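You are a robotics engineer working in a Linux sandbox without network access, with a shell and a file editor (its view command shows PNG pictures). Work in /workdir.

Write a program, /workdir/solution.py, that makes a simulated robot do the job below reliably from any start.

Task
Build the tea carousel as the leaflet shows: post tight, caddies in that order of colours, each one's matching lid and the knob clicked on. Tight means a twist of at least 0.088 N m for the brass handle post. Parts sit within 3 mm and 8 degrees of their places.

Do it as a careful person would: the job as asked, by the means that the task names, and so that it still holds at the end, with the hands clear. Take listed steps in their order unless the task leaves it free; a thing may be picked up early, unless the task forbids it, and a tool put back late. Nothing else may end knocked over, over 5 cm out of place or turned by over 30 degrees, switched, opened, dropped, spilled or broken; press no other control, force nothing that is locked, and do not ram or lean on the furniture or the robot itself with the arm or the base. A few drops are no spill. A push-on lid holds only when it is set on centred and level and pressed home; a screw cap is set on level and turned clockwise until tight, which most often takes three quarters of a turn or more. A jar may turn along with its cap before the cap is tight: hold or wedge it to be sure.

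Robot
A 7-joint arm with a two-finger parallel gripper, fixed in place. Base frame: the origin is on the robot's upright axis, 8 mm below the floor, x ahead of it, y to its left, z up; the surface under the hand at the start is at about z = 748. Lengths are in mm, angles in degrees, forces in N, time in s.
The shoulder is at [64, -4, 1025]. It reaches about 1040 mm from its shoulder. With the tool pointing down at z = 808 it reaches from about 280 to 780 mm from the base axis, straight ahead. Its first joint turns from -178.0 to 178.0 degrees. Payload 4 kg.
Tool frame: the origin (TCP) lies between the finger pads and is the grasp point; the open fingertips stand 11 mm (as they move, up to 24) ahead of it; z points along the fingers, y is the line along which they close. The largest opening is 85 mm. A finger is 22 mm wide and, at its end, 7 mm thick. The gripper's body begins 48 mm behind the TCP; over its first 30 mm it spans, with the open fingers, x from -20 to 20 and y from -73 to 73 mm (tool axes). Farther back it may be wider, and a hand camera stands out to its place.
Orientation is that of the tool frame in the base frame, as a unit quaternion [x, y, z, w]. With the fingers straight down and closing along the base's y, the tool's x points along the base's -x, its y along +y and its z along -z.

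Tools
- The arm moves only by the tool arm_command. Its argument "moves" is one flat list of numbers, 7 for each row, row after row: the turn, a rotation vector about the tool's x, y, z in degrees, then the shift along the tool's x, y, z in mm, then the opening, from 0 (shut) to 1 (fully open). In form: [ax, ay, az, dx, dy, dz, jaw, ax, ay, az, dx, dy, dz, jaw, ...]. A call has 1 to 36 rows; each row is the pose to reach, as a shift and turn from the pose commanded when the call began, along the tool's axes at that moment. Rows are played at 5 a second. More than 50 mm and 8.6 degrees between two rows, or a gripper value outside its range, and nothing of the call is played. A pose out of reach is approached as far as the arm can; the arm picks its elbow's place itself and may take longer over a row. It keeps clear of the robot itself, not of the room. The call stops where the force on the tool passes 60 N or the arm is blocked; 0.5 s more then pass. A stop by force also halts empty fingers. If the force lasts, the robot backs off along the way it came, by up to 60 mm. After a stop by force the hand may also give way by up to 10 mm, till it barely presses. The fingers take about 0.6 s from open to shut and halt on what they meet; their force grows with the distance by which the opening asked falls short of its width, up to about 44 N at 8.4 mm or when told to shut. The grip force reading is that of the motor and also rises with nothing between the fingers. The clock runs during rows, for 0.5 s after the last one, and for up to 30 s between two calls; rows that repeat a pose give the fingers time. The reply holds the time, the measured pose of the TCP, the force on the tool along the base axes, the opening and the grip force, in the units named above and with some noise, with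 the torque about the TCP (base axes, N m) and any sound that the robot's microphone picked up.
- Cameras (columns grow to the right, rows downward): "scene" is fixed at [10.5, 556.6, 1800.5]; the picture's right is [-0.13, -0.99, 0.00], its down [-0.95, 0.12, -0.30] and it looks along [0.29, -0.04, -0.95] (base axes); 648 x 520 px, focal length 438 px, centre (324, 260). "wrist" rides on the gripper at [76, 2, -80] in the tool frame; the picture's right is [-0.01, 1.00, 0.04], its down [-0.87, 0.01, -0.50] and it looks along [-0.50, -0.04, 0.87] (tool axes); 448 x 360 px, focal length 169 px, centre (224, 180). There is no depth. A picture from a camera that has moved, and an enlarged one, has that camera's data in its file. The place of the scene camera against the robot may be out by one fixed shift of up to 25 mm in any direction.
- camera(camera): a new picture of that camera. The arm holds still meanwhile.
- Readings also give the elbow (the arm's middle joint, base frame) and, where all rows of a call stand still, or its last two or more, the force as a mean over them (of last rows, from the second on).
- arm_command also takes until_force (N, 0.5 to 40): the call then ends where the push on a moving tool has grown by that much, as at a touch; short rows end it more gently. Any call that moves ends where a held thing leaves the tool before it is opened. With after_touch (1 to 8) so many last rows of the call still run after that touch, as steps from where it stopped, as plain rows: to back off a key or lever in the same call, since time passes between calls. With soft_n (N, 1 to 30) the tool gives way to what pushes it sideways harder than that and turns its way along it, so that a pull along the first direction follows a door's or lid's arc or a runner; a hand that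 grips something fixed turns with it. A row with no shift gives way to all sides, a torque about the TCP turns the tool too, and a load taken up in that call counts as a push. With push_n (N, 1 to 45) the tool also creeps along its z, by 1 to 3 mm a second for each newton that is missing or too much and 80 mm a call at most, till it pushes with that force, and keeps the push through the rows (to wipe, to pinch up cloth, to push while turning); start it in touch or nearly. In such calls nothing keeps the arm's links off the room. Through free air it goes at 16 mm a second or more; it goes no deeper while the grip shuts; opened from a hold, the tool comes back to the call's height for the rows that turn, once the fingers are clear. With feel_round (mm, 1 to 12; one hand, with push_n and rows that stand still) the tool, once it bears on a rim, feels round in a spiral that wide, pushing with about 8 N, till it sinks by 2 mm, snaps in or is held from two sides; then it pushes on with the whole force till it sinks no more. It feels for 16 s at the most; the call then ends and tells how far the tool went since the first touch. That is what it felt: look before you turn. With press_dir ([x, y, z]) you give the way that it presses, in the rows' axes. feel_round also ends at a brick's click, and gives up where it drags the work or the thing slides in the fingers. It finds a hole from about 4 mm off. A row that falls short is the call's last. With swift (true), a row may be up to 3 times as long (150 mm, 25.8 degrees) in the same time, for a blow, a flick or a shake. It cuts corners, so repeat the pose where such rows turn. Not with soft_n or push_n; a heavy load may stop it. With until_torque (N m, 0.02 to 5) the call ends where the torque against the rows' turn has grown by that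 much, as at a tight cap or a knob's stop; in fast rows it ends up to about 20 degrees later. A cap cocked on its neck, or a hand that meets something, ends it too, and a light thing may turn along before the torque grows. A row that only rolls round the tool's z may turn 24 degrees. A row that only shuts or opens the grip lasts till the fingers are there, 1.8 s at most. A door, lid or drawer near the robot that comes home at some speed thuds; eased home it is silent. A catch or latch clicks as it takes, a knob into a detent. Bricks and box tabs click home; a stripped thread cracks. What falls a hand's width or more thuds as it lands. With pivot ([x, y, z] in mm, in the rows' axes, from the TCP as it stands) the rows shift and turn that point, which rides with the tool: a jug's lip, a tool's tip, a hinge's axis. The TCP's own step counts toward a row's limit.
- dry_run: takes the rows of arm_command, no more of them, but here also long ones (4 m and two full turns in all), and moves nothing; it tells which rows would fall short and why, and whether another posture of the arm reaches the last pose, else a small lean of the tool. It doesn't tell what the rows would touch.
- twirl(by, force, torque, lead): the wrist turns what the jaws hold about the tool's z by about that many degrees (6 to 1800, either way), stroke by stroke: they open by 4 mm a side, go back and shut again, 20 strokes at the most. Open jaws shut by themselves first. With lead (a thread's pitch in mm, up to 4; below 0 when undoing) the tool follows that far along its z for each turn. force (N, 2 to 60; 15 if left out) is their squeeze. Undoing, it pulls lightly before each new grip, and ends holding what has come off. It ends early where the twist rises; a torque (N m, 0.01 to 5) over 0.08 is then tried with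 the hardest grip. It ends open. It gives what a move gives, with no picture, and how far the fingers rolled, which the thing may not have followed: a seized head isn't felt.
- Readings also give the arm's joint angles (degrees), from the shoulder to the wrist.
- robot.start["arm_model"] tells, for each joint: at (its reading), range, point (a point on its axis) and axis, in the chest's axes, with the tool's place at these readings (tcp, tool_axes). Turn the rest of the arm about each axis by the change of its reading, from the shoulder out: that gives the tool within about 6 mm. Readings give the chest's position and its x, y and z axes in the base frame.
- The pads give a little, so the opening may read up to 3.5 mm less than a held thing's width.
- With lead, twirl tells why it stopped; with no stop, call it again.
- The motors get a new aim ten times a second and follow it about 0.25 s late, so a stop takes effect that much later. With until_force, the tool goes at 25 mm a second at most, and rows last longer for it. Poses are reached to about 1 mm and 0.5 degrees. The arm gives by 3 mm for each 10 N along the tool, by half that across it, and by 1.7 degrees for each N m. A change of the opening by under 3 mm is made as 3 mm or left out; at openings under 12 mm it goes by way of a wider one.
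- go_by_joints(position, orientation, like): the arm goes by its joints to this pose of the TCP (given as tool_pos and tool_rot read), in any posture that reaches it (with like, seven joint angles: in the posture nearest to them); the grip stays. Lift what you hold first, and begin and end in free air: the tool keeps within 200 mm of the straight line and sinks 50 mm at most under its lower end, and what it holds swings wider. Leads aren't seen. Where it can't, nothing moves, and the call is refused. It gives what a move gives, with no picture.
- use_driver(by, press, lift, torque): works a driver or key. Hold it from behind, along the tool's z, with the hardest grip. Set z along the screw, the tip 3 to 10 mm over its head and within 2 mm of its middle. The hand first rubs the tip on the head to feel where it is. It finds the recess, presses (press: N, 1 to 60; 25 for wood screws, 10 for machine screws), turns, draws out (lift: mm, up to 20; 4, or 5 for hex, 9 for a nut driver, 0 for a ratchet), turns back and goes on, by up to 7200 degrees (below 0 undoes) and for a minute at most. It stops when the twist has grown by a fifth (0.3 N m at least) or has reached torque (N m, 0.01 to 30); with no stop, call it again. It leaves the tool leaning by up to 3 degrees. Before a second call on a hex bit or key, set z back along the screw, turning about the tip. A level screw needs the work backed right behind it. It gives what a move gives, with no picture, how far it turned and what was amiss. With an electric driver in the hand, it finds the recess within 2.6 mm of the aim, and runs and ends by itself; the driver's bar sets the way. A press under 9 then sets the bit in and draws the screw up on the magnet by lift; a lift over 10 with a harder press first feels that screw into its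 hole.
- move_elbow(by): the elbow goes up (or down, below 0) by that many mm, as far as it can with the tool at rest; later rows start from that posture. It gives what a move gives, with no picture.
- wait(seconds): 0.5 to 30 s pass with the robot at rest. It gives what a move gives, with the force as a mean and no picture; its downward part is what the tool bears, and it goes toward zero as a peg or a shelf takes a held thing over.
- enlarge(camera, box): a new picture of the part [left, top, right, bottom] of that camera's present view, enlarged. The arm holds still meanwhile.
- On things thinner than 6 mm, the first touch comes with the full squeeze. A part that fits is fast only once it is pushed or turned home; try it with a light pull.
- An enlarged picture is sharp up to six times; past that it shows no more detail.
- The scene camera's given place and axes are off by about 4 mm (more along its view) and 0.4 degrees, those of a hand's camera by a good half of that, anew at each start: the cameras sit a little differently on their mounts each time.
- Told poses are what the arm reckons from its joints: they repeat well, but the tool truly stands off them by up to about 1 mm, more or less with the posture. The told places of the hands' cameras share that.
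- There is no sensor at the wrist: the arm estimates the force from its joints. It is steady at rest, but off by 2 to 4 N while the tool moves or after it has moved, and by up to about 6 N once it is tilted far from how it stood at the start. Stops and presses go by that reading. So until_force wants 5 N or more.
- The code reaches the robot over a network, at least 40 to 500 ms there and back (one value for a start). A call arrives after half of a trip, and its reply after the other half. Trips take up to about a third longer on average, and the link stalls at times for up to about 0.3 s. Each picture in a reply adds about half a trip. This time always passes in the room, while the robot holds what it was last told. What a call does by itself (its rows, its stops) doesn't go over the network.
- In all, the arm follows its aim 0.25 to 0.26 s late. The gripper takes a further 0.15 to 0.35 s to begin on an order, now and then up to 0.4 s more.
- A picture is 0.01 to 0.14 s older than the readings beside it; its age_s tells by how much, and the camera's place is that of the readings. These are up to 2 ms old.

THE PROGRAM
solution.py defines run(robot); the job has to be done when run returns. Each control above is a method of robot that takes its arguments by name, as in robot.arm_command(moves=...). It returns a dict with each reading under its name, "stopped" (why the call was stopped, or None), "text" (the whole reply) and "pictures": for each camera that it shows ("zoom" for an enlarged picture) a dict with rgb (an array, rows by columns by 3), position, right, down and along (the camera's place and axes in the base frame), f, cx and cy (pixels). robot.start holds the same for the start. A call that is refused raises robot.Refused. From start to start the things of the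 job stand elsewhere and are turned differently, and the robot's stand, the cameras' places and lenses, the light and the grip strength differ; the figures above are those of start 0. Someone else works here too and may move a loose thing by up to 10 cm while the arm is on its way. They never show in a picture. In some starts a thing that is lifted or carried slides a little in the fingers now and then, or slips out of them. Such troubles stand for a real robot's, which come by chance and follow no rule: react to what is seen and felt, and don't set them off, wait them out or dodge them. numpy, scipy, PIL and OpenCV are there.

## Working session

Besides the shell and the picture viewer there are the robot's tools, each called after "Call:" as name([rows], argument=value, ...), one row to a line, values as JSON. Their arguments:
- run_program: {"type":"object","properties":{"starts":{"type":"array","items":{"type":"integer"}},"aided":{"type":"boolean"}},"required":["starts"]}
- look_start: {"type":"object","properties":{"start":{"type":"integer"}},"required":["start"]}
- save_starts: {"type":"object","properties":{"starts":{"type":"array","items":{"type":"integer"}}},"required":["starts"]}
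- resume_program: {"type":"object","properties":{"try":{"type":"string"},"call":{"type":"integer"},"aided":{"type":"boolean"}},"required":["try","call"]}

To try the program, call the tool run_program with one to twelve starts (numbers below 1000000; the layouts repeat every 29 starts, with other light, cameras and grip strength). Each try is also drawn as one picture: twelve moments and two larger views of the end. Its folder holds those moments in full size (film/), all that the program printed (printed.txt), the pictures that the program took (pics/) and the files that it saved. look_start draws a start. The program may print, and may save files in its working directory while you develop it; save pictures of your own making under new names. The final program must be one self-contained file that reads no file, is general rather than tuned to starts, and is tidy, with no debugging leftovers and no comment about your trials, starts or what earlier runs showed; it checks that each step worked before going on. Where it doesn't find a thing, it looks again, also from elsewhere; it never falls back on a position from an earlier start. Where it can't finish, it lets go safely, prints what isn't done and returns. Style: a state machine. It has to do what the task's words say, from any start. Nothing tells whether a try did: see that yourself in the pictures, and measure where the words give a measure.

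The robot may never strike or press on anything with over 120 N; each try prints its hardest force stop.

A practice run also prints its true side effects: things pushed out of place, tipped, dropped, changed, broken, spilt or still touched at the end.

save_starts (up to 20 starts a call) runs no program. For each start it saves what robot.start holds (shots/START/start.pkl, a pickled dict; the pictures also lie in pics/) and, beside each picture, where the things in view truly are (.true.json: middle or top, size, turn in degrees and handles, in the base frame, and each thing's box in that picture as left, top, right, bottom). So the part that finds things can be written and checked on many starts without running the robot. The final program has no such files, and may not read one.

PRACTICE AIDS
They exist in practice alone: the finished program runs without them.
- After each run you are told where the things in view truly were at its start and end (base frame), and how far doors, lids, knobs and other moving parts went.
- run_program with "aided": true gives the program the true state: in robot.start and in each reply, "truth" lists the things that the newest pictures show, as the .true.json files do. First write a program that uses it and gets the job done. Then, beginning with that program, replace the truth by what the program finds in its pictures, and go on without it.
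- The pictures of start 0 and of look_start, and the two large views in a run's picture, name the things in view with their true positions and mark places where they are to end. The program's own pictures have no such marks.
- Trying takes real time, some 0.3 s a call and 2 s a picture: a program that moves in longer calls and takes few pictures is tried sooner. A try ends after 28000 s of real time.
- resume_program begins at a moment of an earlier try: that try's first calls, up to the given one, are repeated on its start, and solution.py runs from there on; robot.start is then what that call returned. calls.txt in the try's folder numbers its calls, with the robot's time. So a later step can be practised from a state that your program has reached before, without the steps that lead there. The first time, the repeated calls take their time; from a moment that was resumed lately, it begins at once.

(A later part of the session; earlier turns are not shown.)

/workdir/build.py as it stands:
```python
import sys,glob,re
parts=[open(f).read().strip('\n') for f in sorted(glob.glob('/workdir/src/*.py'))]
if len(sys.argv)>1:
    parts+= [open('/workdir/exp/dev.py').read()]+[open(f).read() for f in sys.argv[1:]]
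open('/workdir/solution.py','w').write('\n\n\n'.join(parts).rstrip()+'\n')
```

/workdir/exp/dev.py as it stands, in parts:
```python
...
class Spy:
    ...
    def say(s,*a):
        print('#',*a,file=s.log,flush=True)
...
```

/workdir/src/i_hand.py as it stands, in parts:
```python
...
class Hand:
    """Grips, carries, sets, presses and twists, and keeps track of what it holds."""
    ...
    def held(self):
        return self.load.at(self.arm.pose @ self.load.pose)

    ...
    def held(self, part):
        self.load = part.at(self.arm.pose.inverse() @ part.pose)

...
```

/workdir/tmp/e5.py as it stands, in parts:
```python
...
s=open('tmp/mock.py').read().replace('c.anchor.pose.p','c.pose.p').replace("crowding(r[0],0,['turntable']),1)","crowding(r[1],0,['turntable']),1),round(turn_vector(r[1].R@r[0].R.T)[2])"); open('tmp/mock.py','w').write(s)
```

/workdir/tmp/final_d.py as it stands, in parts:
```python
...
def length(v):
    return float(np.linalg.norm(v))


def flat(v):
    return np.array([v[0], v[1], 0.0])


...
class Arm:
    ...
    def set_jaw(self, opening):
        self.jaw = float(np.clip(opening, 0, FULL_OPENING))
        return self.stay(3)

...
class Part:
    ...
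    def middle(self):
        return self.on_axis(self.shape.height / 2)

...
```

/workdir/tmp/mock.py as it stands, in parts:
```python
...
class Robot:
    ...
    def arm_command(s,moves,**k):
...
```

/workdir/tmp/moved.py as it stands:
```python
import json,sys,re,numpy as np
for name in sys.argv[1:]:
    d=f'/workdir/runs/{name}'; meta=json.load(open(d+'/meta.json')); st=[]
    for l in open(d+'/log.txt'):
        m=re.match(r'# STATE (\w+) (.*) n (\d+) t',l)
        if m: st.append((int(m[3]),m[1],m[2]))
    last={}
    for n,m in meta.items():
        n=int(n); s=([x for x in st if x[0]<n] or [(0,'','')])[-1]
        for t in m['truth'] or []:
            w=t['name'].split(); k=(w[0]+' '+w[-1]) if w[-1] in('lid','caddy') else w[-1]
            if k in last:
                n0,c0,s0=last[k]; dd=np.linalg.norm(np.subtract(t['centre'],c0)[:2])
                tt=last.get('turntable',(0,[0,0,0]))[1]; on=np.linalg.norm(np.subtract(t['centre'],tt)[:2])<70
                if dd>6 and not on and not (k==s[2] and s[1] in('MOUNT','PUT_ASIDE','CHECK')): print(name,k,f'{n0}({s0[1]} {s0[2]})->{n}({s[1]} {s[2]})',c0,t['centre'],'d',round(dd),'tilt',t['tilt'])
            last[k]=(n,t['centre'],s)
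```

Call:
run_program(starts=[2003,2001,2002,2005], aided=true)

```text
start 2003: the program ran to its end; ended at 677 s after 287 calls; force stops 0; side effects: none; picture: runs/063_start2003/film.png
truly, at the start (base frame, mm): marble carousel foot middle [299.0, 637.0, 782.0], turned -89.0 degrees; steel bearing middle [-17.0, 707.0, 745.0], turned -137.0 degrees; wooden turntable middle [162.0, 757.0, 762.0], turned 124.0 degrees; blue tea caddy middle [504.0, 465.0, 769.0], turned -20.0 degrees; yellow tea caddy middle [385.0, 471.0, 769.0], turned 25.0 degrees; green tea caddy middle [468.0, 213.0, 761.0], turned 104.0 degrees; red tea caddy middle [603.0, 361.0, 761.0], turned 62.0 degrees; white tea caddy middle [256.0, 403.0, 769.0], turned -178.0 degrees; black tea caddy middle [103.0, 610.0, 769.0], turned -167.0 degrees; brass handle post middle [89.0, 546.0, 751.0], turned 79.0 degrees; wooden knob middle [-4.0, 651.0, 756.0], turned -75.0 degrees; blue caddy lid middle [291.0, 460.0, 749.0], turned 157.0 degrees; yellow caddy lid middle [297.0, 336.0, 749.0], turned 146.0 degrees; green caddy lid middle [359.0, 260.0, 749.0], turned 165.0 degrees; red caddy lid middle [416.0, 331.0, 749.0], turned -147.0 degrees; white caddy lid middle [329.0, 419.0, 749.0], turned -17.0 degrees
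truly, at the end (base frame, mm): wooden turntable middle [338.0, 576.0, 788.0], turned -71.0 degrees; blue tea caddy middle [504.0, 465.0, 769.0], turned -20.0 degrees; yellow tea caddy middle [385.0, 471.0, 769.0], turned 25.0 degrees; green tea caddy middle [468.0, 213.0, 761.0], turned 104.0 degrees; red tea caddy middle [603.0, 361.0, 761.0], turned 62.0 degrees; white tea caddy middle [256.0, 403.0, 769.0], turned -178.0 degrees; black tea caddy middle [103.0, 610.0, 769.0], turned -167.0 degrees; brass handle post middle [338.0, 576.0, 848.0], turned 85.0 degrees; wooden knob middle [-4.0, 651.0, 756.0], turned -75.0 degrees; blue caddy lid middle [291.0, 460.0, 749.0], turned 157.0 degrees; yellow caddy lid middle [297.0, 336.0, 749.0], turned 146.0 degrees; red caddy lid middle [416.0, 331.0, 749.0], turned -147.0 degrees; white caddy lid middle [329.0, 419.0, 749.0], turned -17.0 degrees; black caddy lid middle [191.0, 441.0, 749.0], turned 160.0 degrees; tea carousel board middle [250.0, 584.0, 737.0], turned -50.0 degrees; tea carousel leaflet middle [515.0, 785.0, 865.0], turned -62.0 degrees
Setback in MEASURE (foot): the foot is not where it was seen
Colours, clockwise from above: green, yellow, blue, black, white, red
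Setback in LIFT (turntable): the turntable slipped out of the fingers
The post took a twist of 0.28 N m.
Not done: knob, green caddy, yellow caddy, blue caddy, black caddy, white caddy, red caddy, green lid, yellow lid, blue lid, black lid, white lid, red lid

start 2001: the program ran to its end; ended at 578 s after 234 calls; force stops 0; side effects: none; picture: runs/063_start2001/film.png
truly, at the start (base frame, mm): marble carousel foot middle [368.0, 583.0, 797.0], turned -176.0 degrees; steel bearing middle [19.0, 633.0, 761.0], turned 129.0 degrees; wooden turntable middle [153.0, 723.0, 778.0], turned 165.0 degrees; red tea caddy middle [671.0, 335.0, 776.0], turned -25.0 degrees; yellow tea caddy middle [258.0, 384.0, 785.0], turned 28.0 degrees; green tea caddy middle [482.0, 267.0, 785.0], turned 81.0 degrees; blue tea caddy middle [536.0, 324.0, 785.0], turned -169.0 degrees; white tea caddy middle [445.0, 149.0, 776.0], turned -165.0 degrees; black tea caddy middle [494.0, 522.0, 785.0], turned 54.0 degrees; brass handle post middle [72.0, 582.0, 768.0], turned 57.0 degrees; wooden knob middle [146.0, 520.0, 771.0], turned 82.0 degrees; red caddy lid middle [403.0, 326.0, 764.0], turned -16.0 degrees; yellow caddy lid middle [175.0, 433.0, 764.0], turned 35.0 degrees; green caddy lid middle [284.0, 307.0, 764.0], turned 60.0 degrees; blue caddy lid middle [417.0, 465.0, 764.0], turned 115.0 degrees; white caddy lid middle [327.0, 300.0, 764.0], turned 21.0 degrees
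truly, at the end (base frame, mm): wooden turntable middle [370.0, 583.0, 804.0], turned 124.0 degrees; red tea caddy middle [671.0, 335.0, 776.0], turned -25.0 degrees; yellow tea caddy middle [258.0, 384.0, 785.0], turned 28.0 degrees; green tea caddy middle [482.0, 267.0, 785.0], turned 81.0 degrees; blue tea caddy middle [536.0, 324.0, 785.0], turned -169.0 degrees; white tea caddy middle [445.0, 149.0, 776.0], turned -165.0 degrees; black tea caddy middle [494.0, 522.0, 785.0], turned 54.0 degrees; brass handle post middle [371.0, 583.0, 863.0], turned -171.0 degrees; wooden knob middle [146.0, 521.0, 771.0], turned 82.0 degrees; red caddy lid middle [403.0, 326.0, 764.0], turned -16.0 degrees; yellow caddy lid middle [175.0, 433.0, 764.0], turned 35.0 degrees; green caddy lid middle [284.0, 307.0, 764.0], turned 60.0 degrees; blue caddy lid middle [417.0, 465.0, 764.0], turned 115.0 degrees; white caddy lid middle [327.0, 300.0, 764.0], turned 21.0 degrees; black caddy lid middle [345.0, 415.0, 764.0], turned -177.0 degrees; tea carousel board middle [288.0, 522.0, 752.0], turned -46.0 degrees
Colours, clockwise from above: green, yellow, red, black, white, blue
Setback in MOUNT (bearing): the bearing slipped out of the fingers
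Setback in MOUNT (turntable): the turntable slipped out of the fingers
The post took a twist of 0.39 N m.
Not done: knob, green caddy, yellow caddy, red caddy, black caddy, white caddy, blue caddy, green lid, yellow lid, red lid, black lid, white lid, blue lid

start 2002: the program ran to its end; ended at 644 s after 271 calls; force stops 0; side effects: none; picture: runs/063_start2002/film.png
truly, at the start (base frame, mm): marble carousel foot middle [558.0, 206.0, 803.0], turned -87.0 degrees; steel bearing middle [432.0, 581.0, 753.0], turned 100.0 degrees; wooden turntable middle [623.0, 419.0, 780.0], turned -55.0 degrees; red tea caddy middle [675.0, -31.0, 789.0], turned -8.0 degrees; yellow tea caddy middle [625.0, -189.0, 780.0], turned -97.0 degrees; green tea caddy middle [672.0, 200.0, 789.0], turned 96.0 degrees; blue tea caddy middle [394.0, -58.0, 789.0], turned -80.0 degrees; white tea caddy middle [727.0, -96.0, 780.0], turned 84.0 degrees; black tea caddy middle [671.0, 76.0, 789.0], turned -119.0 degrees; brass handle post middle [388.0, 453.0, 767.0], turned 86.0 degrees; wooden knob middle [416.0, 280.0, 774.0], turned 87.0 degrees; red caddy lid middle [424.0, -206.0, 757.0], turned -88.0 degrees; yellow caddy lid middle [512.0, 71.0, 765.0], turned -170.0 degrees; green caddy lid middle [412.0, -131.0, 765.0], turned 72.0 degrees; blue caddy lid middle [416.0, 155.0, 765.0], turned -61.0 degrees; white caddy lid middle [426.0, 62.0, 765.0], turned 148.0 degrees
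truly, at the end (base frame, mm): wooden turntable middle [560.0, 206.0, 810.0], turned -25.0 degrees; red tea caddy middle [675.0, -31.0, 789.0], turned -8.0 degrees; yellow tea caddy middle [625.0, -189.0, 780.0], turned -97.0 degrees; green tea caddy middle [582.0, -1.0, 789.0], turned -144.0 degrees; blue tea caddy middle [394.0, -58.0, 789.0], turned -80.0 degrees; white tea caddy middle [727.0, -96.0, 780.0], turned 84.0 degrees; black tea caddy middle [671.0, 76.0, 789.0], turned -119.0 degrees; brass handle post middle [560.0, 206.0, 876.0], turned -176.0 degrees; wooden knob middle [416.0, 280.0, 774.0], turned 87.0 degrees; red caddy lid middle [424.0, -206.0, 757.0], turned -88.0 degrees; yellow caddy lid middle [512.0, 71.0, 765.0], turned -170.0 degrees; green caddy lid middle [412.0, -131.0, 765.0], turned 72.0 degrees; blue caddy lid middle [416.0, 155.0, 765.0], turned -61.0 degrees; white caddy lid middle [426.0, 62.0, 765.0], turned 148.0 degrees; black caddy lid middle [538.0, -191.0, 757.0], turned 34.0 degrees; tea carousel board middle [547.0, 190.0, 753.0], turned -91.0 degrees
Colours, clockwise from above: green, yellow, red, black, white, blue
Setback in MOUNT (bearing): the bearing slipped out of the fingers
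Setback in MOUNT (turntable): the turntable slipped out of the fingers
The post took a twist of 0.66 N m.
Not done: knob, green caddy, yellow caddy, red caddy, black caddy, white caddy, blue caddy, green lid, yellow lid, red lid, black lid, white lid, blue lid

start 2005: the program ran to its end; ended at 663 s after 299 calls; force stops 0; side effects: none; picture: runs/063_start2005/film.png
truly, at the start (base frame, mm): marble carousel foot middle [610.0, 368.0, 794.0], turned -12.0 degrees; steel bearing middle [355.0, 673.0, 753.0], turned -122.0 degrees; wooden turntable middle [553.0, 563.0, 772.0], turned 163.0 degrees; green tea caddy middle [528.0, 243.0, 780.0], turned -46.0 degrees; yellow tea caddy middle [670.0, 54.0, 780.0], turned -126.0 degrees; red tea caddy middle [602.0, 179.0, 780.0], turned -103.0 degrees; blue tea caddy middle [541.0, 128.0, 780.0], turned 98.0 degrees; white tea caddy middle [404.0, 266.0, 780.0], turned 28.0 degrees; black tea caddy middle [619.0, 248.0, 780.0], turned -132.0 degrees; brass handle post middle [336.0, 476.0, 757.0], turned 137.0 degrees; wooden knob middle [394.0, 475.0, 765.0], turned -17.0 degrees; green caddy lid middle [376.0, 330.0, 757.0], turned 68.0 degrees; yellow caddy lid middle [420.0, 33.0, 757.0], turned -117.0 degrees; red caddy lid middle [682.0, 8.0, 753.0], turned 13.0 degrees; blue caddy lid middle [391.0, -50.0, 748.0], turned -84.0 degrees; white caddy lid middle [547.0, -45.0, 748.0], turned -48.0 degrees
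truly, at the end (base frame, mm): wooden turntable middle [607.0, 371.0, 801.0], turned 27.0 degrees; green tea caddy middle [525.0, 246.0, 780.0], turned -47.0 degrees; yellow tea caddy middle [669.0, 57.0, 780.0], turned -126.0 degrees; red tea caddy middle [601.0, 182.0, 780.0], turned -103.0 degrees; blue tea caddy middle [539.0, 130.0, 780.0], turned 99.0 degrees; white tea caddy middle [401.0, 266.0, 780.0], turned 29.0 degrees; black tea caddy middle [438.0, 403.0, 780.0], turned -100.0 degrees; brass handle post middle [607.0, 371.0, 866.0], turned -147.0 degrees; wooden knob middle [391.0, 476.0, 765.0], turned -16.0 degrees; green caddy lid middle [372.0, 331.0, 757.0], turned 68.0 degrees; yellow caddy lid middle [419.0, 35.0, 757.0], turned -115.0 degrees; red caddy lid middle [682.0, 9.0, 753.0], turned 11.0 degrees; blue caddy lid middle [391.0, -50.0, 748.0], turned -84.0 degrees; white caddy lid middle [547.0, -45.0, 748.0], turned -48.0 degrees; black caddy lid middle [477.0, 195.0, 757.0], turned -117.0 degrees; tea carousel board middle [504.0, 352.0, 745.0], turned -87.0 degrees
Colours, clockwise from above: red, yellow, green, black, white, blue
Setback in MOUNT (bearing): the bearing slipped out of the fingers
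Setback in PICK (turntable): the turntable is not where it was expected
Setback in MOUNT (turntable): the turntable slipped out of the fingers
The post took a twist of 0.32 N m.
Not done: knob, red caddy, yellow caddy, green caddy, black caddy, white caddy, blue caddy, red lid, yellow lid, green lid, black lid, white lid, blue lid
```

```bash
cd /workdir; grep -h "TEST DROP" runs/063_start*/log.txt; python3 tmp/moved.py 063_start2003 2>&1 | head; sed -n 1,40p runs/063_start2003/log.txt | cut -c1-170; cat tmp/tr.py | head -20
```

```text
# TEST DROP bearing 10.0 False
# TEST DROP turntable 6.3 False
# TEST DROP bearing 0.0 False
# TEST DROP turntable 0.0 False
# TEST DROP bearing 0.0 False
# TEST DROP turntable 0.0 False
063_start2003 foot 20(MEASURE foot)->22(MEASURE foot) [299.0, 637.0, 782.0] [338.0, 575.0, 782.0] d 73 tilt 0
1 camera {'camera': 'wrist'}
# STATE UNWIND foot n 1 t 0.0 real 0
2 arm_c {'moves': 1} t 1.2 p [-24.3, 458.6, 1040.1] F [-0.3, 0.1, -1.4] M [-0.04, 0.01, 0.05] w 85.2 0.1 q [85, 24, -23, 79, 10, 79, 86] 
# STATE MEASURE foot n 2 t 1.2 real 1
3 arm_c {'moves': 26} t 7.2 p [321.7, -111.0, 1094.1] F [0.73, -0.16, -1.2] M [-0.08, 0.24, 0.04] w 85.2 0.1 q [19, -6, 38, 102, 4, 83, 86] 
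4 camera {'camera': 'scene'}
5 enlarge {'camera': 'scene', 'box': [0.0, 0.0, 216.0, 173.33]}
6 enlarge {'camera': 'scene', 'box': [216.0, 0.0, 432.0, 173.33]}
7 enlarge {'camera': 'scene', 'box': [432.0, 0.0, 648.0, 173.33]}
8 enlarge {'camera': 'scene', 'box': [0.0, 173.33, 216.0, 346.67]}
9 enlarge {'camera': 'scene', 'box': [216.0, 173.33, 432.0, 346.67]}
10 enlarge {'camera': 'scene', 'box': [432.0, 173.33, 648.0, 346.67]}
11 enlarge {'camera': 'scene', 'box': [0.0, 346.67, 216.0, 520.0]}
12 enlarge {'camera': 'scene', 'box': [216.0, 346.67, 432.0, 520.0]}
13 enlarge {'camera': 'scene', 'box': [432.0, 346.67, 648.0, 520.0]}
14 arm_c {'moves': 14} t 14.7 p [323.5, 107.1, 1091.4] F [2.03, -1.61, -0.76] M [0.47, 0.24, -0.01] w 85.2 0.1 q [38, -4, 14, 102, 1, 82, 89] 
15 arm_c {'moves': 13} t 48.0 p [231.6, 507.2, 1016.9] F [1.52, -0.13, -0.22] M [0.06, 0.35, 0.04] w 85.2 0.1 q [68, 33, -7, 67, 4, 80, 87] 
16 enlarge {'camera': 'wrist', 'box': [214.04, 76.86, 349.63, 185.82]}
17 arm_c {'moves': 8} t 52.0 p [370.1, 566.6, 895.0] F [-1.08, -1.08, 0.8] M [0.21, -0.42, -0.24] w 85.2 0.0 q [44, 64, -16, 36, -14, 90, 108] 
18 enlarge {'camera': 'wrist', 'box': [176.08, 92.47, 305.22, 196.24]}
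19 arm_c {'moves': 17} t 57.1 p [275.9, 586.4, 1096.8] F [0.69, -0.41, -0.31] M [0.13, -0.08, 0.11] w 85.2 0.0 q [75, 33, 12, 53, -8, 79, 4] 
20 enlarge {'camera': 'wrist', 'box': [182.22, 111.27, 259.39, 173.29]}
21 arm_c {'moves': 9} t 60.4 p [282.8, 608.6, 877.9] F [-0.57, -1.02, -0.94] M [0.21, -0.11, 0.08] w 85.2 0.2 q [74, 55, 11, 50, -10, 76, 4] 
22 enlarge {'camera': 'wrist', 'box': [137.05, 62.21, 304.18, 196.52]}
# SETBACK MEASURE foot the foot is not where it was seen
# STATE RECOVER foot n 22 t 60.4 real 104
23 arm_c {'moves': 4} t 62.9 p [282.7, 608.5, 877.9] F [-0.46, -1.84, -0.79] M [0.22, -0.09, 0.08] w 85.2 0.1 q [74, 55, 11, 50, -10, 76, 4] 
24 arm_c {'moves': 3} t 64.2 p [282.7, 608.5, 878.0] F [-0.47, -1.83, -0.77] M [0.21, -0.1, 0.07] w 85.2 0.1 q [74, 55, 11, 50, -10, 76, 4] 
25 arm_c {'moves': 6} t 66.2 p [282.1, 608.9, 901.4] F [-0.41, -0.71, -1.26] M [0.13, -0.03, -0.03] w 85.2 0.1 q [74, 54, 11, 48, -9, 79, 4] 
# STATE MEASURE foot n 25 t 66.2 real 107
26 arm_c {'moves': 30} t 72.9 p [323.4, -109.7, 1095.4] F [-1.5, -0.79, 0.68] M [0.21, -0.17, -0.01] w 85.2 0.0 q [24, -7, 42, 102, 4, 83, 84] 
27 camera {'camera': 'scene'}
28 enlarge {'camera': 'scene', 'box': [0.0, 0.0, 216.0, 173.33]}
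29 enlarge {'camera': 'scene', 'box': [216.0, 0.0, 432.0, 173.33]}
30 enlarge {'camera': 'scene', 'box': [432.0, 0.0, 648.0, 173.33]}
31 enlarge {'camera': 'scene', 'box': [0.0, 173.33, 216.0, 346.67]}
32 enlarge {'camera': 'scene', 'box': [216.0, 173.33, 432.0, 346.67]}
33 enlarge {'camera': 'scene', 'box': [432.0, 173.33, 648.0, 346.67]}
34 enlarge {'camera': 'scene', 'box': [0.0, 346.67, 216.0, 520.0]}
35 enlarge {'camera': 'scene', 'box': [216.0, 346.67, 432.0, 520.0]}
import json,sys
m=json.load(open(f'/workdir/runs/{sys.argv[1]}/meta.json')); a,b=int(sys.argv[2]),int(sys.argv[3]); last={}
for n,x in m.items():
    for t in x['truth'] or []:
        if any(k in t['name'] for k in sys.argv[4:]) and a<=int(n)<=b:
            v=(t['centre'],t.get('tilt'))
            if last.get(t['name'])!=v: print(n,t['name'],*v)
            last[t['name']]=v
```

```bash
cd /workdir && for s in 2001 2002; do grep -A14 "TEST DROP" runs/063_start$s/log.txt | cut -c1-230; done; grep -B6 -A6 "SETBACK PICK" runs/063_start2005/log.txt | cut -c1-220
```

```text
# TEST DROP bearing 10.0 False
# SETBACK MOUNT bearing the bearing slipped out of the fingers
# STATE RECOVER bearing n 90 t 215.8 real 265
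91 arm_c {'moves': 4} t 217.4 p [369.7, 584.8, 837.5] F [0.34, -1.78, 1.08] M [0.45, -0.26, 0.2] w 10.0 91.6 q [62, 60, -1, 47, 1, 74, -2] 
# STATE RELEASE bearing n 91 t 217.4 real 272
92 arm_c {'moves': 3} t 219.8 p [369.6, 584.9, 837.5] F [0.38, -1.57, 0.58] M [0.06, -0.01, 0.2] w 54.8 0.0 q [62, 60, -1, 47, 1, 73, -2] 
93 arm_c {'moves': 5} t 221.8 p [369.5, 584.3, 853.5] F [0.47, -0.66, 2.17] M [-0.13, 0.12, 0.04] w 54.8 0.1 q [62, 59, -1, 46, 1, 75, -2] 
# STATE CHECK bearing n 93 t 221.8 real 278
94 arm_c {'moves': 22} t 227.1 p [338.8, 567.9, 962.1] F [0.2, -0.61, -1.0] M [0.09, 0.07, -0.01] w 84.7 0.0 q [50, 42, -28, 66, 23, 64, 104] 
95 enlarge {'camera': 'wrist', 'box': [175.47, 132.44, 267.8, 206.64]}
# follow 95 foot [369.0, 583.2, 758.2] t0.0 q0.59 e422 d [-0.1, -0.1, 0.3] spin -0.0 | marble carousel foot [1.0, 0.2, 1.8] t0
96 enlarge {'camera': 'wrist', 'box': [185.42, 144.75, 260.09, 204.75]}
# refit 96 bearing [369.2, 583.8, 775.2] t0.2 q0.62 e111 d [0.2, 0.6, -0.0] | steel bearing [1.2, -0.2, -1.0] t0
# STATE CHOOSE bearing n 96 t 227.1 real 283
# STATE PICK turntable n 96 t 227.1 real 283
--
# TEST DROP turntable 6.3 False
# SETBACK MOUNT turntable the turntable slipped out of the fingers
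# STATE RECOVER turntable n 110 t 265.5 real 323
111 arm_c {'moves': 4} t 267.1 p [370.8, 583.0, 860.1] F [-0.08, -2.97, 0.2] M [0.12, -0.05, 0.02] w 5.9 91.4 q [51, 64, -29, 38, 19, 84, 112] 
# STATE RELEASE turntable n 111 t 267.1 real 329
112 arm_c {'moves': 3} t 269.3 p [370.8, 583.0, 860.1] F [0.1, -2.06, -0.25] M [0.1, -0.03, 0.02] w 34.0 0.1 q [51, 64, -29, 38, 19, 84, 112] 
113 arm_c {'moves': 7} t 271.5 p [370.4, 582.6, 895.1] F [0.09, -0.96, 0.51] M [-0.13, -0.02, 0.06] w 34.0 0.1 q [51, 63, -30, 34, 19, 89, 112] 
# STATE CHECK turntable n 113 t 271.5 real 334
114 arm_c {'moves': 8} t 274.2 p [332.0, 566.4, 981.2] F [0.91, -0.94, -0.2] M [0.06, 0.26, 0.06] w 85.1 0.1 q [50, 41, -30, 64, 23, 68, 103] 
115 enlarge {'camera': 'wrist', 'box': [165.77, 125.43, 278.4, 215.93]}
# follow 115 turntable [369.4, 583.7, 782.6] t0.0 q0.61 e1352 d [0.4, 0.5, -1.2] spin 1.0 | wooden turntable [1.4, 0.7, -0.7] t0
116 enlarge {'camera': 'wrist', 'box': [167.84, 127.18, 276.72, 214.68]}
# refit 116 turntable [369.5, 583.7, 782.5] t0.2 q0.61 e1357 d [0.1, 0.0, -0.0] | wooden turntable [1.4, 0.8, -0.7] t0
# STATE CHOOSE turntable n 116 t 274.2 real 338
# STATE PICK post n 116 t 274.2 real 338
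# TEST DROP bearing 0.0 False
# SETBACK MOUNT bearing the bearing slipped out of the fingers
# STATE RECOVER bearing n 120 t 299.0 real 350
121 arm_c {'moves': 4} t 300.6 p [557.6, 205.5, 876.9] F [0.27, 0.53, 0.97] M [-0.11, 0.06, -0.03] w 0.0 76.9 q [44, 43, 31, 80, -14, 62, -89] 
# STATE RELEASE bearing n 121 t 300.6 real 351
122 arm_c {'moves': 3} t 302.5 p [557.6, 205.5, 876.9] F [0.26, 0.51, 0.97] M [-0.09, 0.03, 0.01] w 60.7 0.1 q [44, 43, 31, 80, -14, 62, -89] 
123 arm_c {'moves': 5} t 304.2 p [557.8, 205.3, 894.8] F [0.07, -0.04, 0.39] M [0.04, 0.07, 0.1] w 60.7 0.1 q [44, 42, 31, 79, -13, 65, -89] 
# STATE CHECK bearing n 123 t 304.2 real 353
124 arm_c {'moves': 8} t 306.7 p [521.7, 154.3, 965.9] F [0.14, 0.56, 0.78] M [-0.08, 0.05, 0.02] w 84.7 0.1 q [41, 22, 32, 99, -18, 52, -84] 
125 enlarge {'camera': 'wrist', 'box': [178.46, 126.02, 283.25, 210.23]}
# follow 125 foot [557.7, 206.5, 758.8] t0.0 q0.63 e473 d [0.1, -0.1, -0.0] spin 0.0 | marble carousel foot [-0.3, 0.5, 1.3] t0
126 enlarge {'camera': 'wrist', 'box': [190.54, 144.32, 265.2, 204.32]}
# refit 126 bearing [557.8, 207.0, 777.4] t0.1 q0.62 e111 d [0.1, 0.5, -0.4] | steel bearing [-0.2, 0.0, -0.3] t0
# STATE CHOOSE bearing n 126 t 306.7 real 356
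# STATE PICK turntable n 126 t 306.7 real 356
--
# TEST DROP turntable 0.0 False
# SETBACK MOUNT turntable the turntable slipped out of the fingers
# STATE RECOVER turntable n 141 t 342.5 real 394
142 arm_c {'moves': 4} t 344.0 p [557.4, 206.5, 897.6] F [-0.04, 0.54, 1.18] M [-0.02, 0.05, 0.1] w 0.0 76.9 q [38, 40, 27, 80, -19, 64, -83] 
# STATE RELEASE turntable n 142 t 344.0 real 395
143 arm_c {'moves': 3} t 346.2 p [557.4, 206.4, 897.6] F [-0.08, 0.52, 1.17] M [-0.05, 0.09, 0.11] w 38.1 0.1 q [38, 40, 27, 80, -19, 64, -83] 
144 arm_c {'moves': 7} t 348.3 p [557.4, 206.8, 933.7] F [0.6, -0.44, 1.14] M [0.09, 0.03, -0.08] w 38.1 0.0 q [38, 38, 28, 77, -18, 69, -84] 
# STATE CHECK turntable n 144 t 348.3 real 398
145 arm_c {'moves': 8} t 350.7 p [518.1, 146.1, 986.3] F [-0.55, 0.89, 2.13] M [-0.22, -0.07, 0.04] w 85.1 0.0 q [40, 20, 32, 98, -15, 54, -86] 
146 enlarge {'camera': 'wrist', 'box': [166.06, 118.22, 295.36, 222.12]}
# follow 146 turntable [558.0, 206.1, 785.8] t0.0 q0.60 e1304 d [0.3, -0.4, -1.6] spin 0.3 | wooden turntable [0.0, 0.1, -1.0] t0
147 enlarge {'camera': 'wrist', 'box': [167.92, 119.53, 293.24, 220.23]}
# refit 147 turntable [558.0, 206.0, 785.8] t0.1 q0.60 e1316 d [0.0, -0.1, -0.0] | wooden turntable [0.0, 0.0, -1.0] t0
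# STATE CHOOSE turntable n 147 t 350.7 real 402
# STATE PICK post n 147 t 350.7 real 402
# STATE CHOOSE bearing n 140 t 318.2 real 381
# STATE PICK turntable n 140 t 318.2 real 381
# plan 2.6 ((np.float64(-15.0), 0), 15, 44)
141 arm_c {'moves': 16} t 324.4 p [551.7, 560.6, 847.0] F [0.48, 0.6, 2.22] M [-0.3, 0.1, 0.22] w 43.9 0.1 q [60, 66, 49, 44, -56, 73, 49] 
142 enlarge {'camera': 'wrist', 'box': [121.82, 118.34, 326.16, 282.54]}
# refit 142 FAILED turntable
# SETBACK PICK turntable the turntable is not where it was expected
# STATE RECOVER turntable n 142 t 324.4 real 388
143 arm_c {'moves': 4} t 327.1 p [551.7, 560.6, 847.1] F [0.24, 0.71, 2.22] M [-0.3, 0.08, 0.24] w 43.9 0.0 q [60, 66, 49, 44, -56, 73, 50] 
144 arm_c {'moves': 3} t 328.8 p [551.7, 560.6, 847.1] F [0.27, 0.69, 2.23] M [-0.3, 0.1, 0.24] w 50.0 0.2 q [60, 66, 49, 44, -56, 73, 50] 
145 arm_c {'moves': 7} t 330.9 p [551.6, 560.6, 883.1] F [1.18, -0.12, 0.96] M [-0.13, 0.29, -0.02] w 50.0 0.0 q [59, 64, 49, 41, -54, 76, 47] 
146 arm_c {'moves': 18} t 335.4 p [502.1, 540.1, 955.6] F [-0.21, -0.33, 2.0] M [0.13, -0.01, 0.0] w 85.3 0.0 q [65, 53, 41, 48, -34, 76, 134] 
147 enlarge {'camera': 'wrist', 'box': [144.88, 107.36, 295.52, 228.41]}
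```

```bash
cd /workdir && cat > solution.py <<'E'
import numpy as np
from scipy.spatial.transform import Rotation
def run(robot):
    r=robot.start
    def show(r): print(r['t'],r['tool_pos'],r['force'],r['moment'],r['gripper_width'],r['gripper_force'],r['stopped'])
    show(r)
    R=Rotation.from_quat(r['tool_rot']).as_matrix(); d=R.T@[0,0,-1.0]
    for k in range(10):
        r=robot.arm_command(moves=[float(v) for s in (4,8) for v in (0,0,0,*(d*s),0)],until_force=7); show(r)
        if r['stopped']: break
    show(robot.wait(seconds=1))
E
```

```text
(no output)
```

Call:
resume_program(try="061_start2003", call=91)

```text
start 2003: the program ran to its end; ended at 217 s after 10 calls; force stops 0; side effects: tea bearing is still touched; picture: runs/064_start2003/film.png
truly, at the start (base frame, mm): marble carousel foot middle [299.0, 637.0, 782.0], turned -89.0 degrees; steel bearing middle [-17.0, 707.0, 745.0], turned -137.0 degrees; wooden turntable middle [162.0, 757.0, 762.0], turned 124.0 degrees; blue tea caddy middle [504.0, 465.0, 769.0], turned -20.0 degrees; yellow tea caddy middle [385.0, 471.0, 769.0], turned 25.0 degrees; green tea caddy middle [468.0, 213.0, 761.0], turned 104.0 degrees; red tea caddy middle [603.0, 361.0, 761.0], turned 62.0 degrees; white tea caddy middle [256.0, 403.0, 769.0], turned -178.0 degrees; black tea caddy middle [103.0, 610.0, 769.0], turned -167.0 degrees; brass handle post middle [89.0, 546.0, 751.0], turned 79.0 degrees; wooden knob middle [-4.0, 651.0, 756.0], turned -75.0 degrees; blue caddy lid middle [291.0, 460.0, 749.0], turned 157.0 degrees; yellow caddy lid middle [297.0, 336.0, 749.0], turned 146.0 degrees; green caddy lid middle [359.0, 260.0, 749.0], turned 165.0 degrees; red caddy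 lid middle [416.0, 331.0, 749.0], turned -147.0 degrees; white caddy lid middle [329.0, 419.0, 749.0], turned -17.0 degrees
truly, at the end (base frame, mm): marble carousel foot middle [299.0, 637.0, 782.0], turned -89.0 degrees; steel bearing middle [298.0, 637.0, 764.0], turned -166.0 degrees; wooden turntable middle [162.0, 757.0, 762.0], turned 124.0 degrees; blue tea caddy middle [504.0, 465.0, 769.0], turned -20.0 degrees; yellow tea caddy middle [385.0, 471.0, 769.0], turned 25.0 degrees; green tea caddy middle [468.0, 213.0, 761.0], turned 104.0 degrees; red tea caddy middle [603.0, 361.0, 761.0], turned 62.0 degrees; black tea caddy middle [103.0, 610.0, 769.0], turned -167.0 degrees; brass handle post middle [89.0, 546.0, 751.0], turned 79.0 degrees; wooden knob middle [-4.0, 651.0, 756.0], turned -75.0 degrees; blue caddy lid middle [291.0, 460.0, 749.0], turned 157.0 degrees; yellow caddy lid middle [297.0, 336.0, 749.0], turned 146.0 degrees; red caddy lid middle [416.0, 331.0, 749.0], turned -147.0 degrees; white caddy lid middle [329.0, 419.0, 749.0], turned -17.0 degrees; black caddy lid middle [191.0, 440.0, 749.0], turned 160.0 degrees; tea carousel board middle [250.0, 584.0, 737.0], turned -50.0 degrees
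204.8 [299.3, 635.9, 848.3] [1.0, -2.3, -1.1] [0.4, 0.18, 0.22] 47.6 46.0 None
206.0 [299.2, 636.3, 840.2] [-0.6, 0.2, -0.4] [-0.01, -0.31, 0.06] 47.2 45.8 None
207.2 [298.9, 635.6, 831.9] [-0.7, -1.0, -0.3] [0.17, -0.12, 0.11] 47.2 45.5 None
208.3 [299.2, 636.2, 824.9] [2.7, -2.1, -0.8] [0.21, 0.42, 0.18] 47.2 45.3 None
209.4 [299.4, 636.2, 816.8] [1.5, 1.2, -0.1] [-0.24, 0.24, 0.02] 47.2 45.8 None
210.6 [299.3, 636.4, 808.2] [1.8, -1.4, -1.9] [0.18, 0.41, 0.1] 47.2 45.6 None
211.7 [299.2, 636.0, 800.6] [1.9, -1.5, -0.7] [0.13, 0.17, 0.37] 47.2 45.2 None
212.9 [299.3, 636.3, 792.6] [0.9, -1.8, -0.4] [0.19, 0.11, -0.05] 47.2 44.6 None
214.1 [298.7, 636.0, 786.5] [-0.8, -0.7, 1.2] [-0.09, -0.25, 0.06] 47.2 45.4 None
215.4 [298.8, 636.0, 786.5] [1.0, -0.3, 0.6] [-0.05, 0.16, 0.15] 47.2 45.8 stopped in row 2: the force on the tool changed by as much as was asked; the commanded pose now lies on the row's line, as far along as the tool got
217.2 [298.7, 636.1, 786.5] [1.1, -0.1, -0.1] [-0.05, 0.15, 0.14] 47.2 45.6 None
```

```bash
cd /workdir && cat > exp/stress.py <<'E'

_gc=Hand.go_clear; _ST={}
def _go_clear(s,goal,opening=None,**o):
    arm=s.arm
    if not _ST:
        rng=_ST['rng']=np.random.default_rng(int(arm.robot.start['pictures']['scene']['rgb'].sum()))
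        _ST['n']=0; _ST['at']=set(rng.choice(np.arange(1,22),3,replace=False).tolist())
    if not s.load or length(flat(goal.p-arm.pose.p))<30: return _gc(s,goal,opening,**o)
    _ST['n']+=1
    if _ST['n'] not in _ST['at']: return _gc(s,goal,opening,**o)
    def call(control,**k):
        del arm.call
        rows=np.reshape(k['moves'],(-1,7)); i=int(_ST['rng'].integers(0,max(1,len(rows)-2)))
        rows=np.vstack([rows,rows[-1:],rows[-1:]])[:i+3]; rows[i:,6]=min(1,(arm.width+9)/85)
        arm.call(control,moves=[float(v) for v in rows.ravel()]); arm.set_jaw(0)
        arm.robot.say('TEST DROP',s.load.name,s.held.middle.round().tolist(),'above',round(s.held.lowest-s.bench.level)); print('TEST DROP',s.load.name,round(s.held.lowest-s.bench.level))
        return 'test: it left the tool'
    arm.call=call
    try: return _gc(s,goal,opening,**o)
    finally: arm.__dict__.pop('call',None)
Hand.go_clear=_go_clear
def DEV_STOP(J,st): return sum(v for k,v in J.tries.items() if isinstance(k,str))>=14
E
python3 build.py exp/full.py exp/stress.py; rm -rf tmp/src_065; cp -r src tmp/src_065
```

```text
(no output)
```

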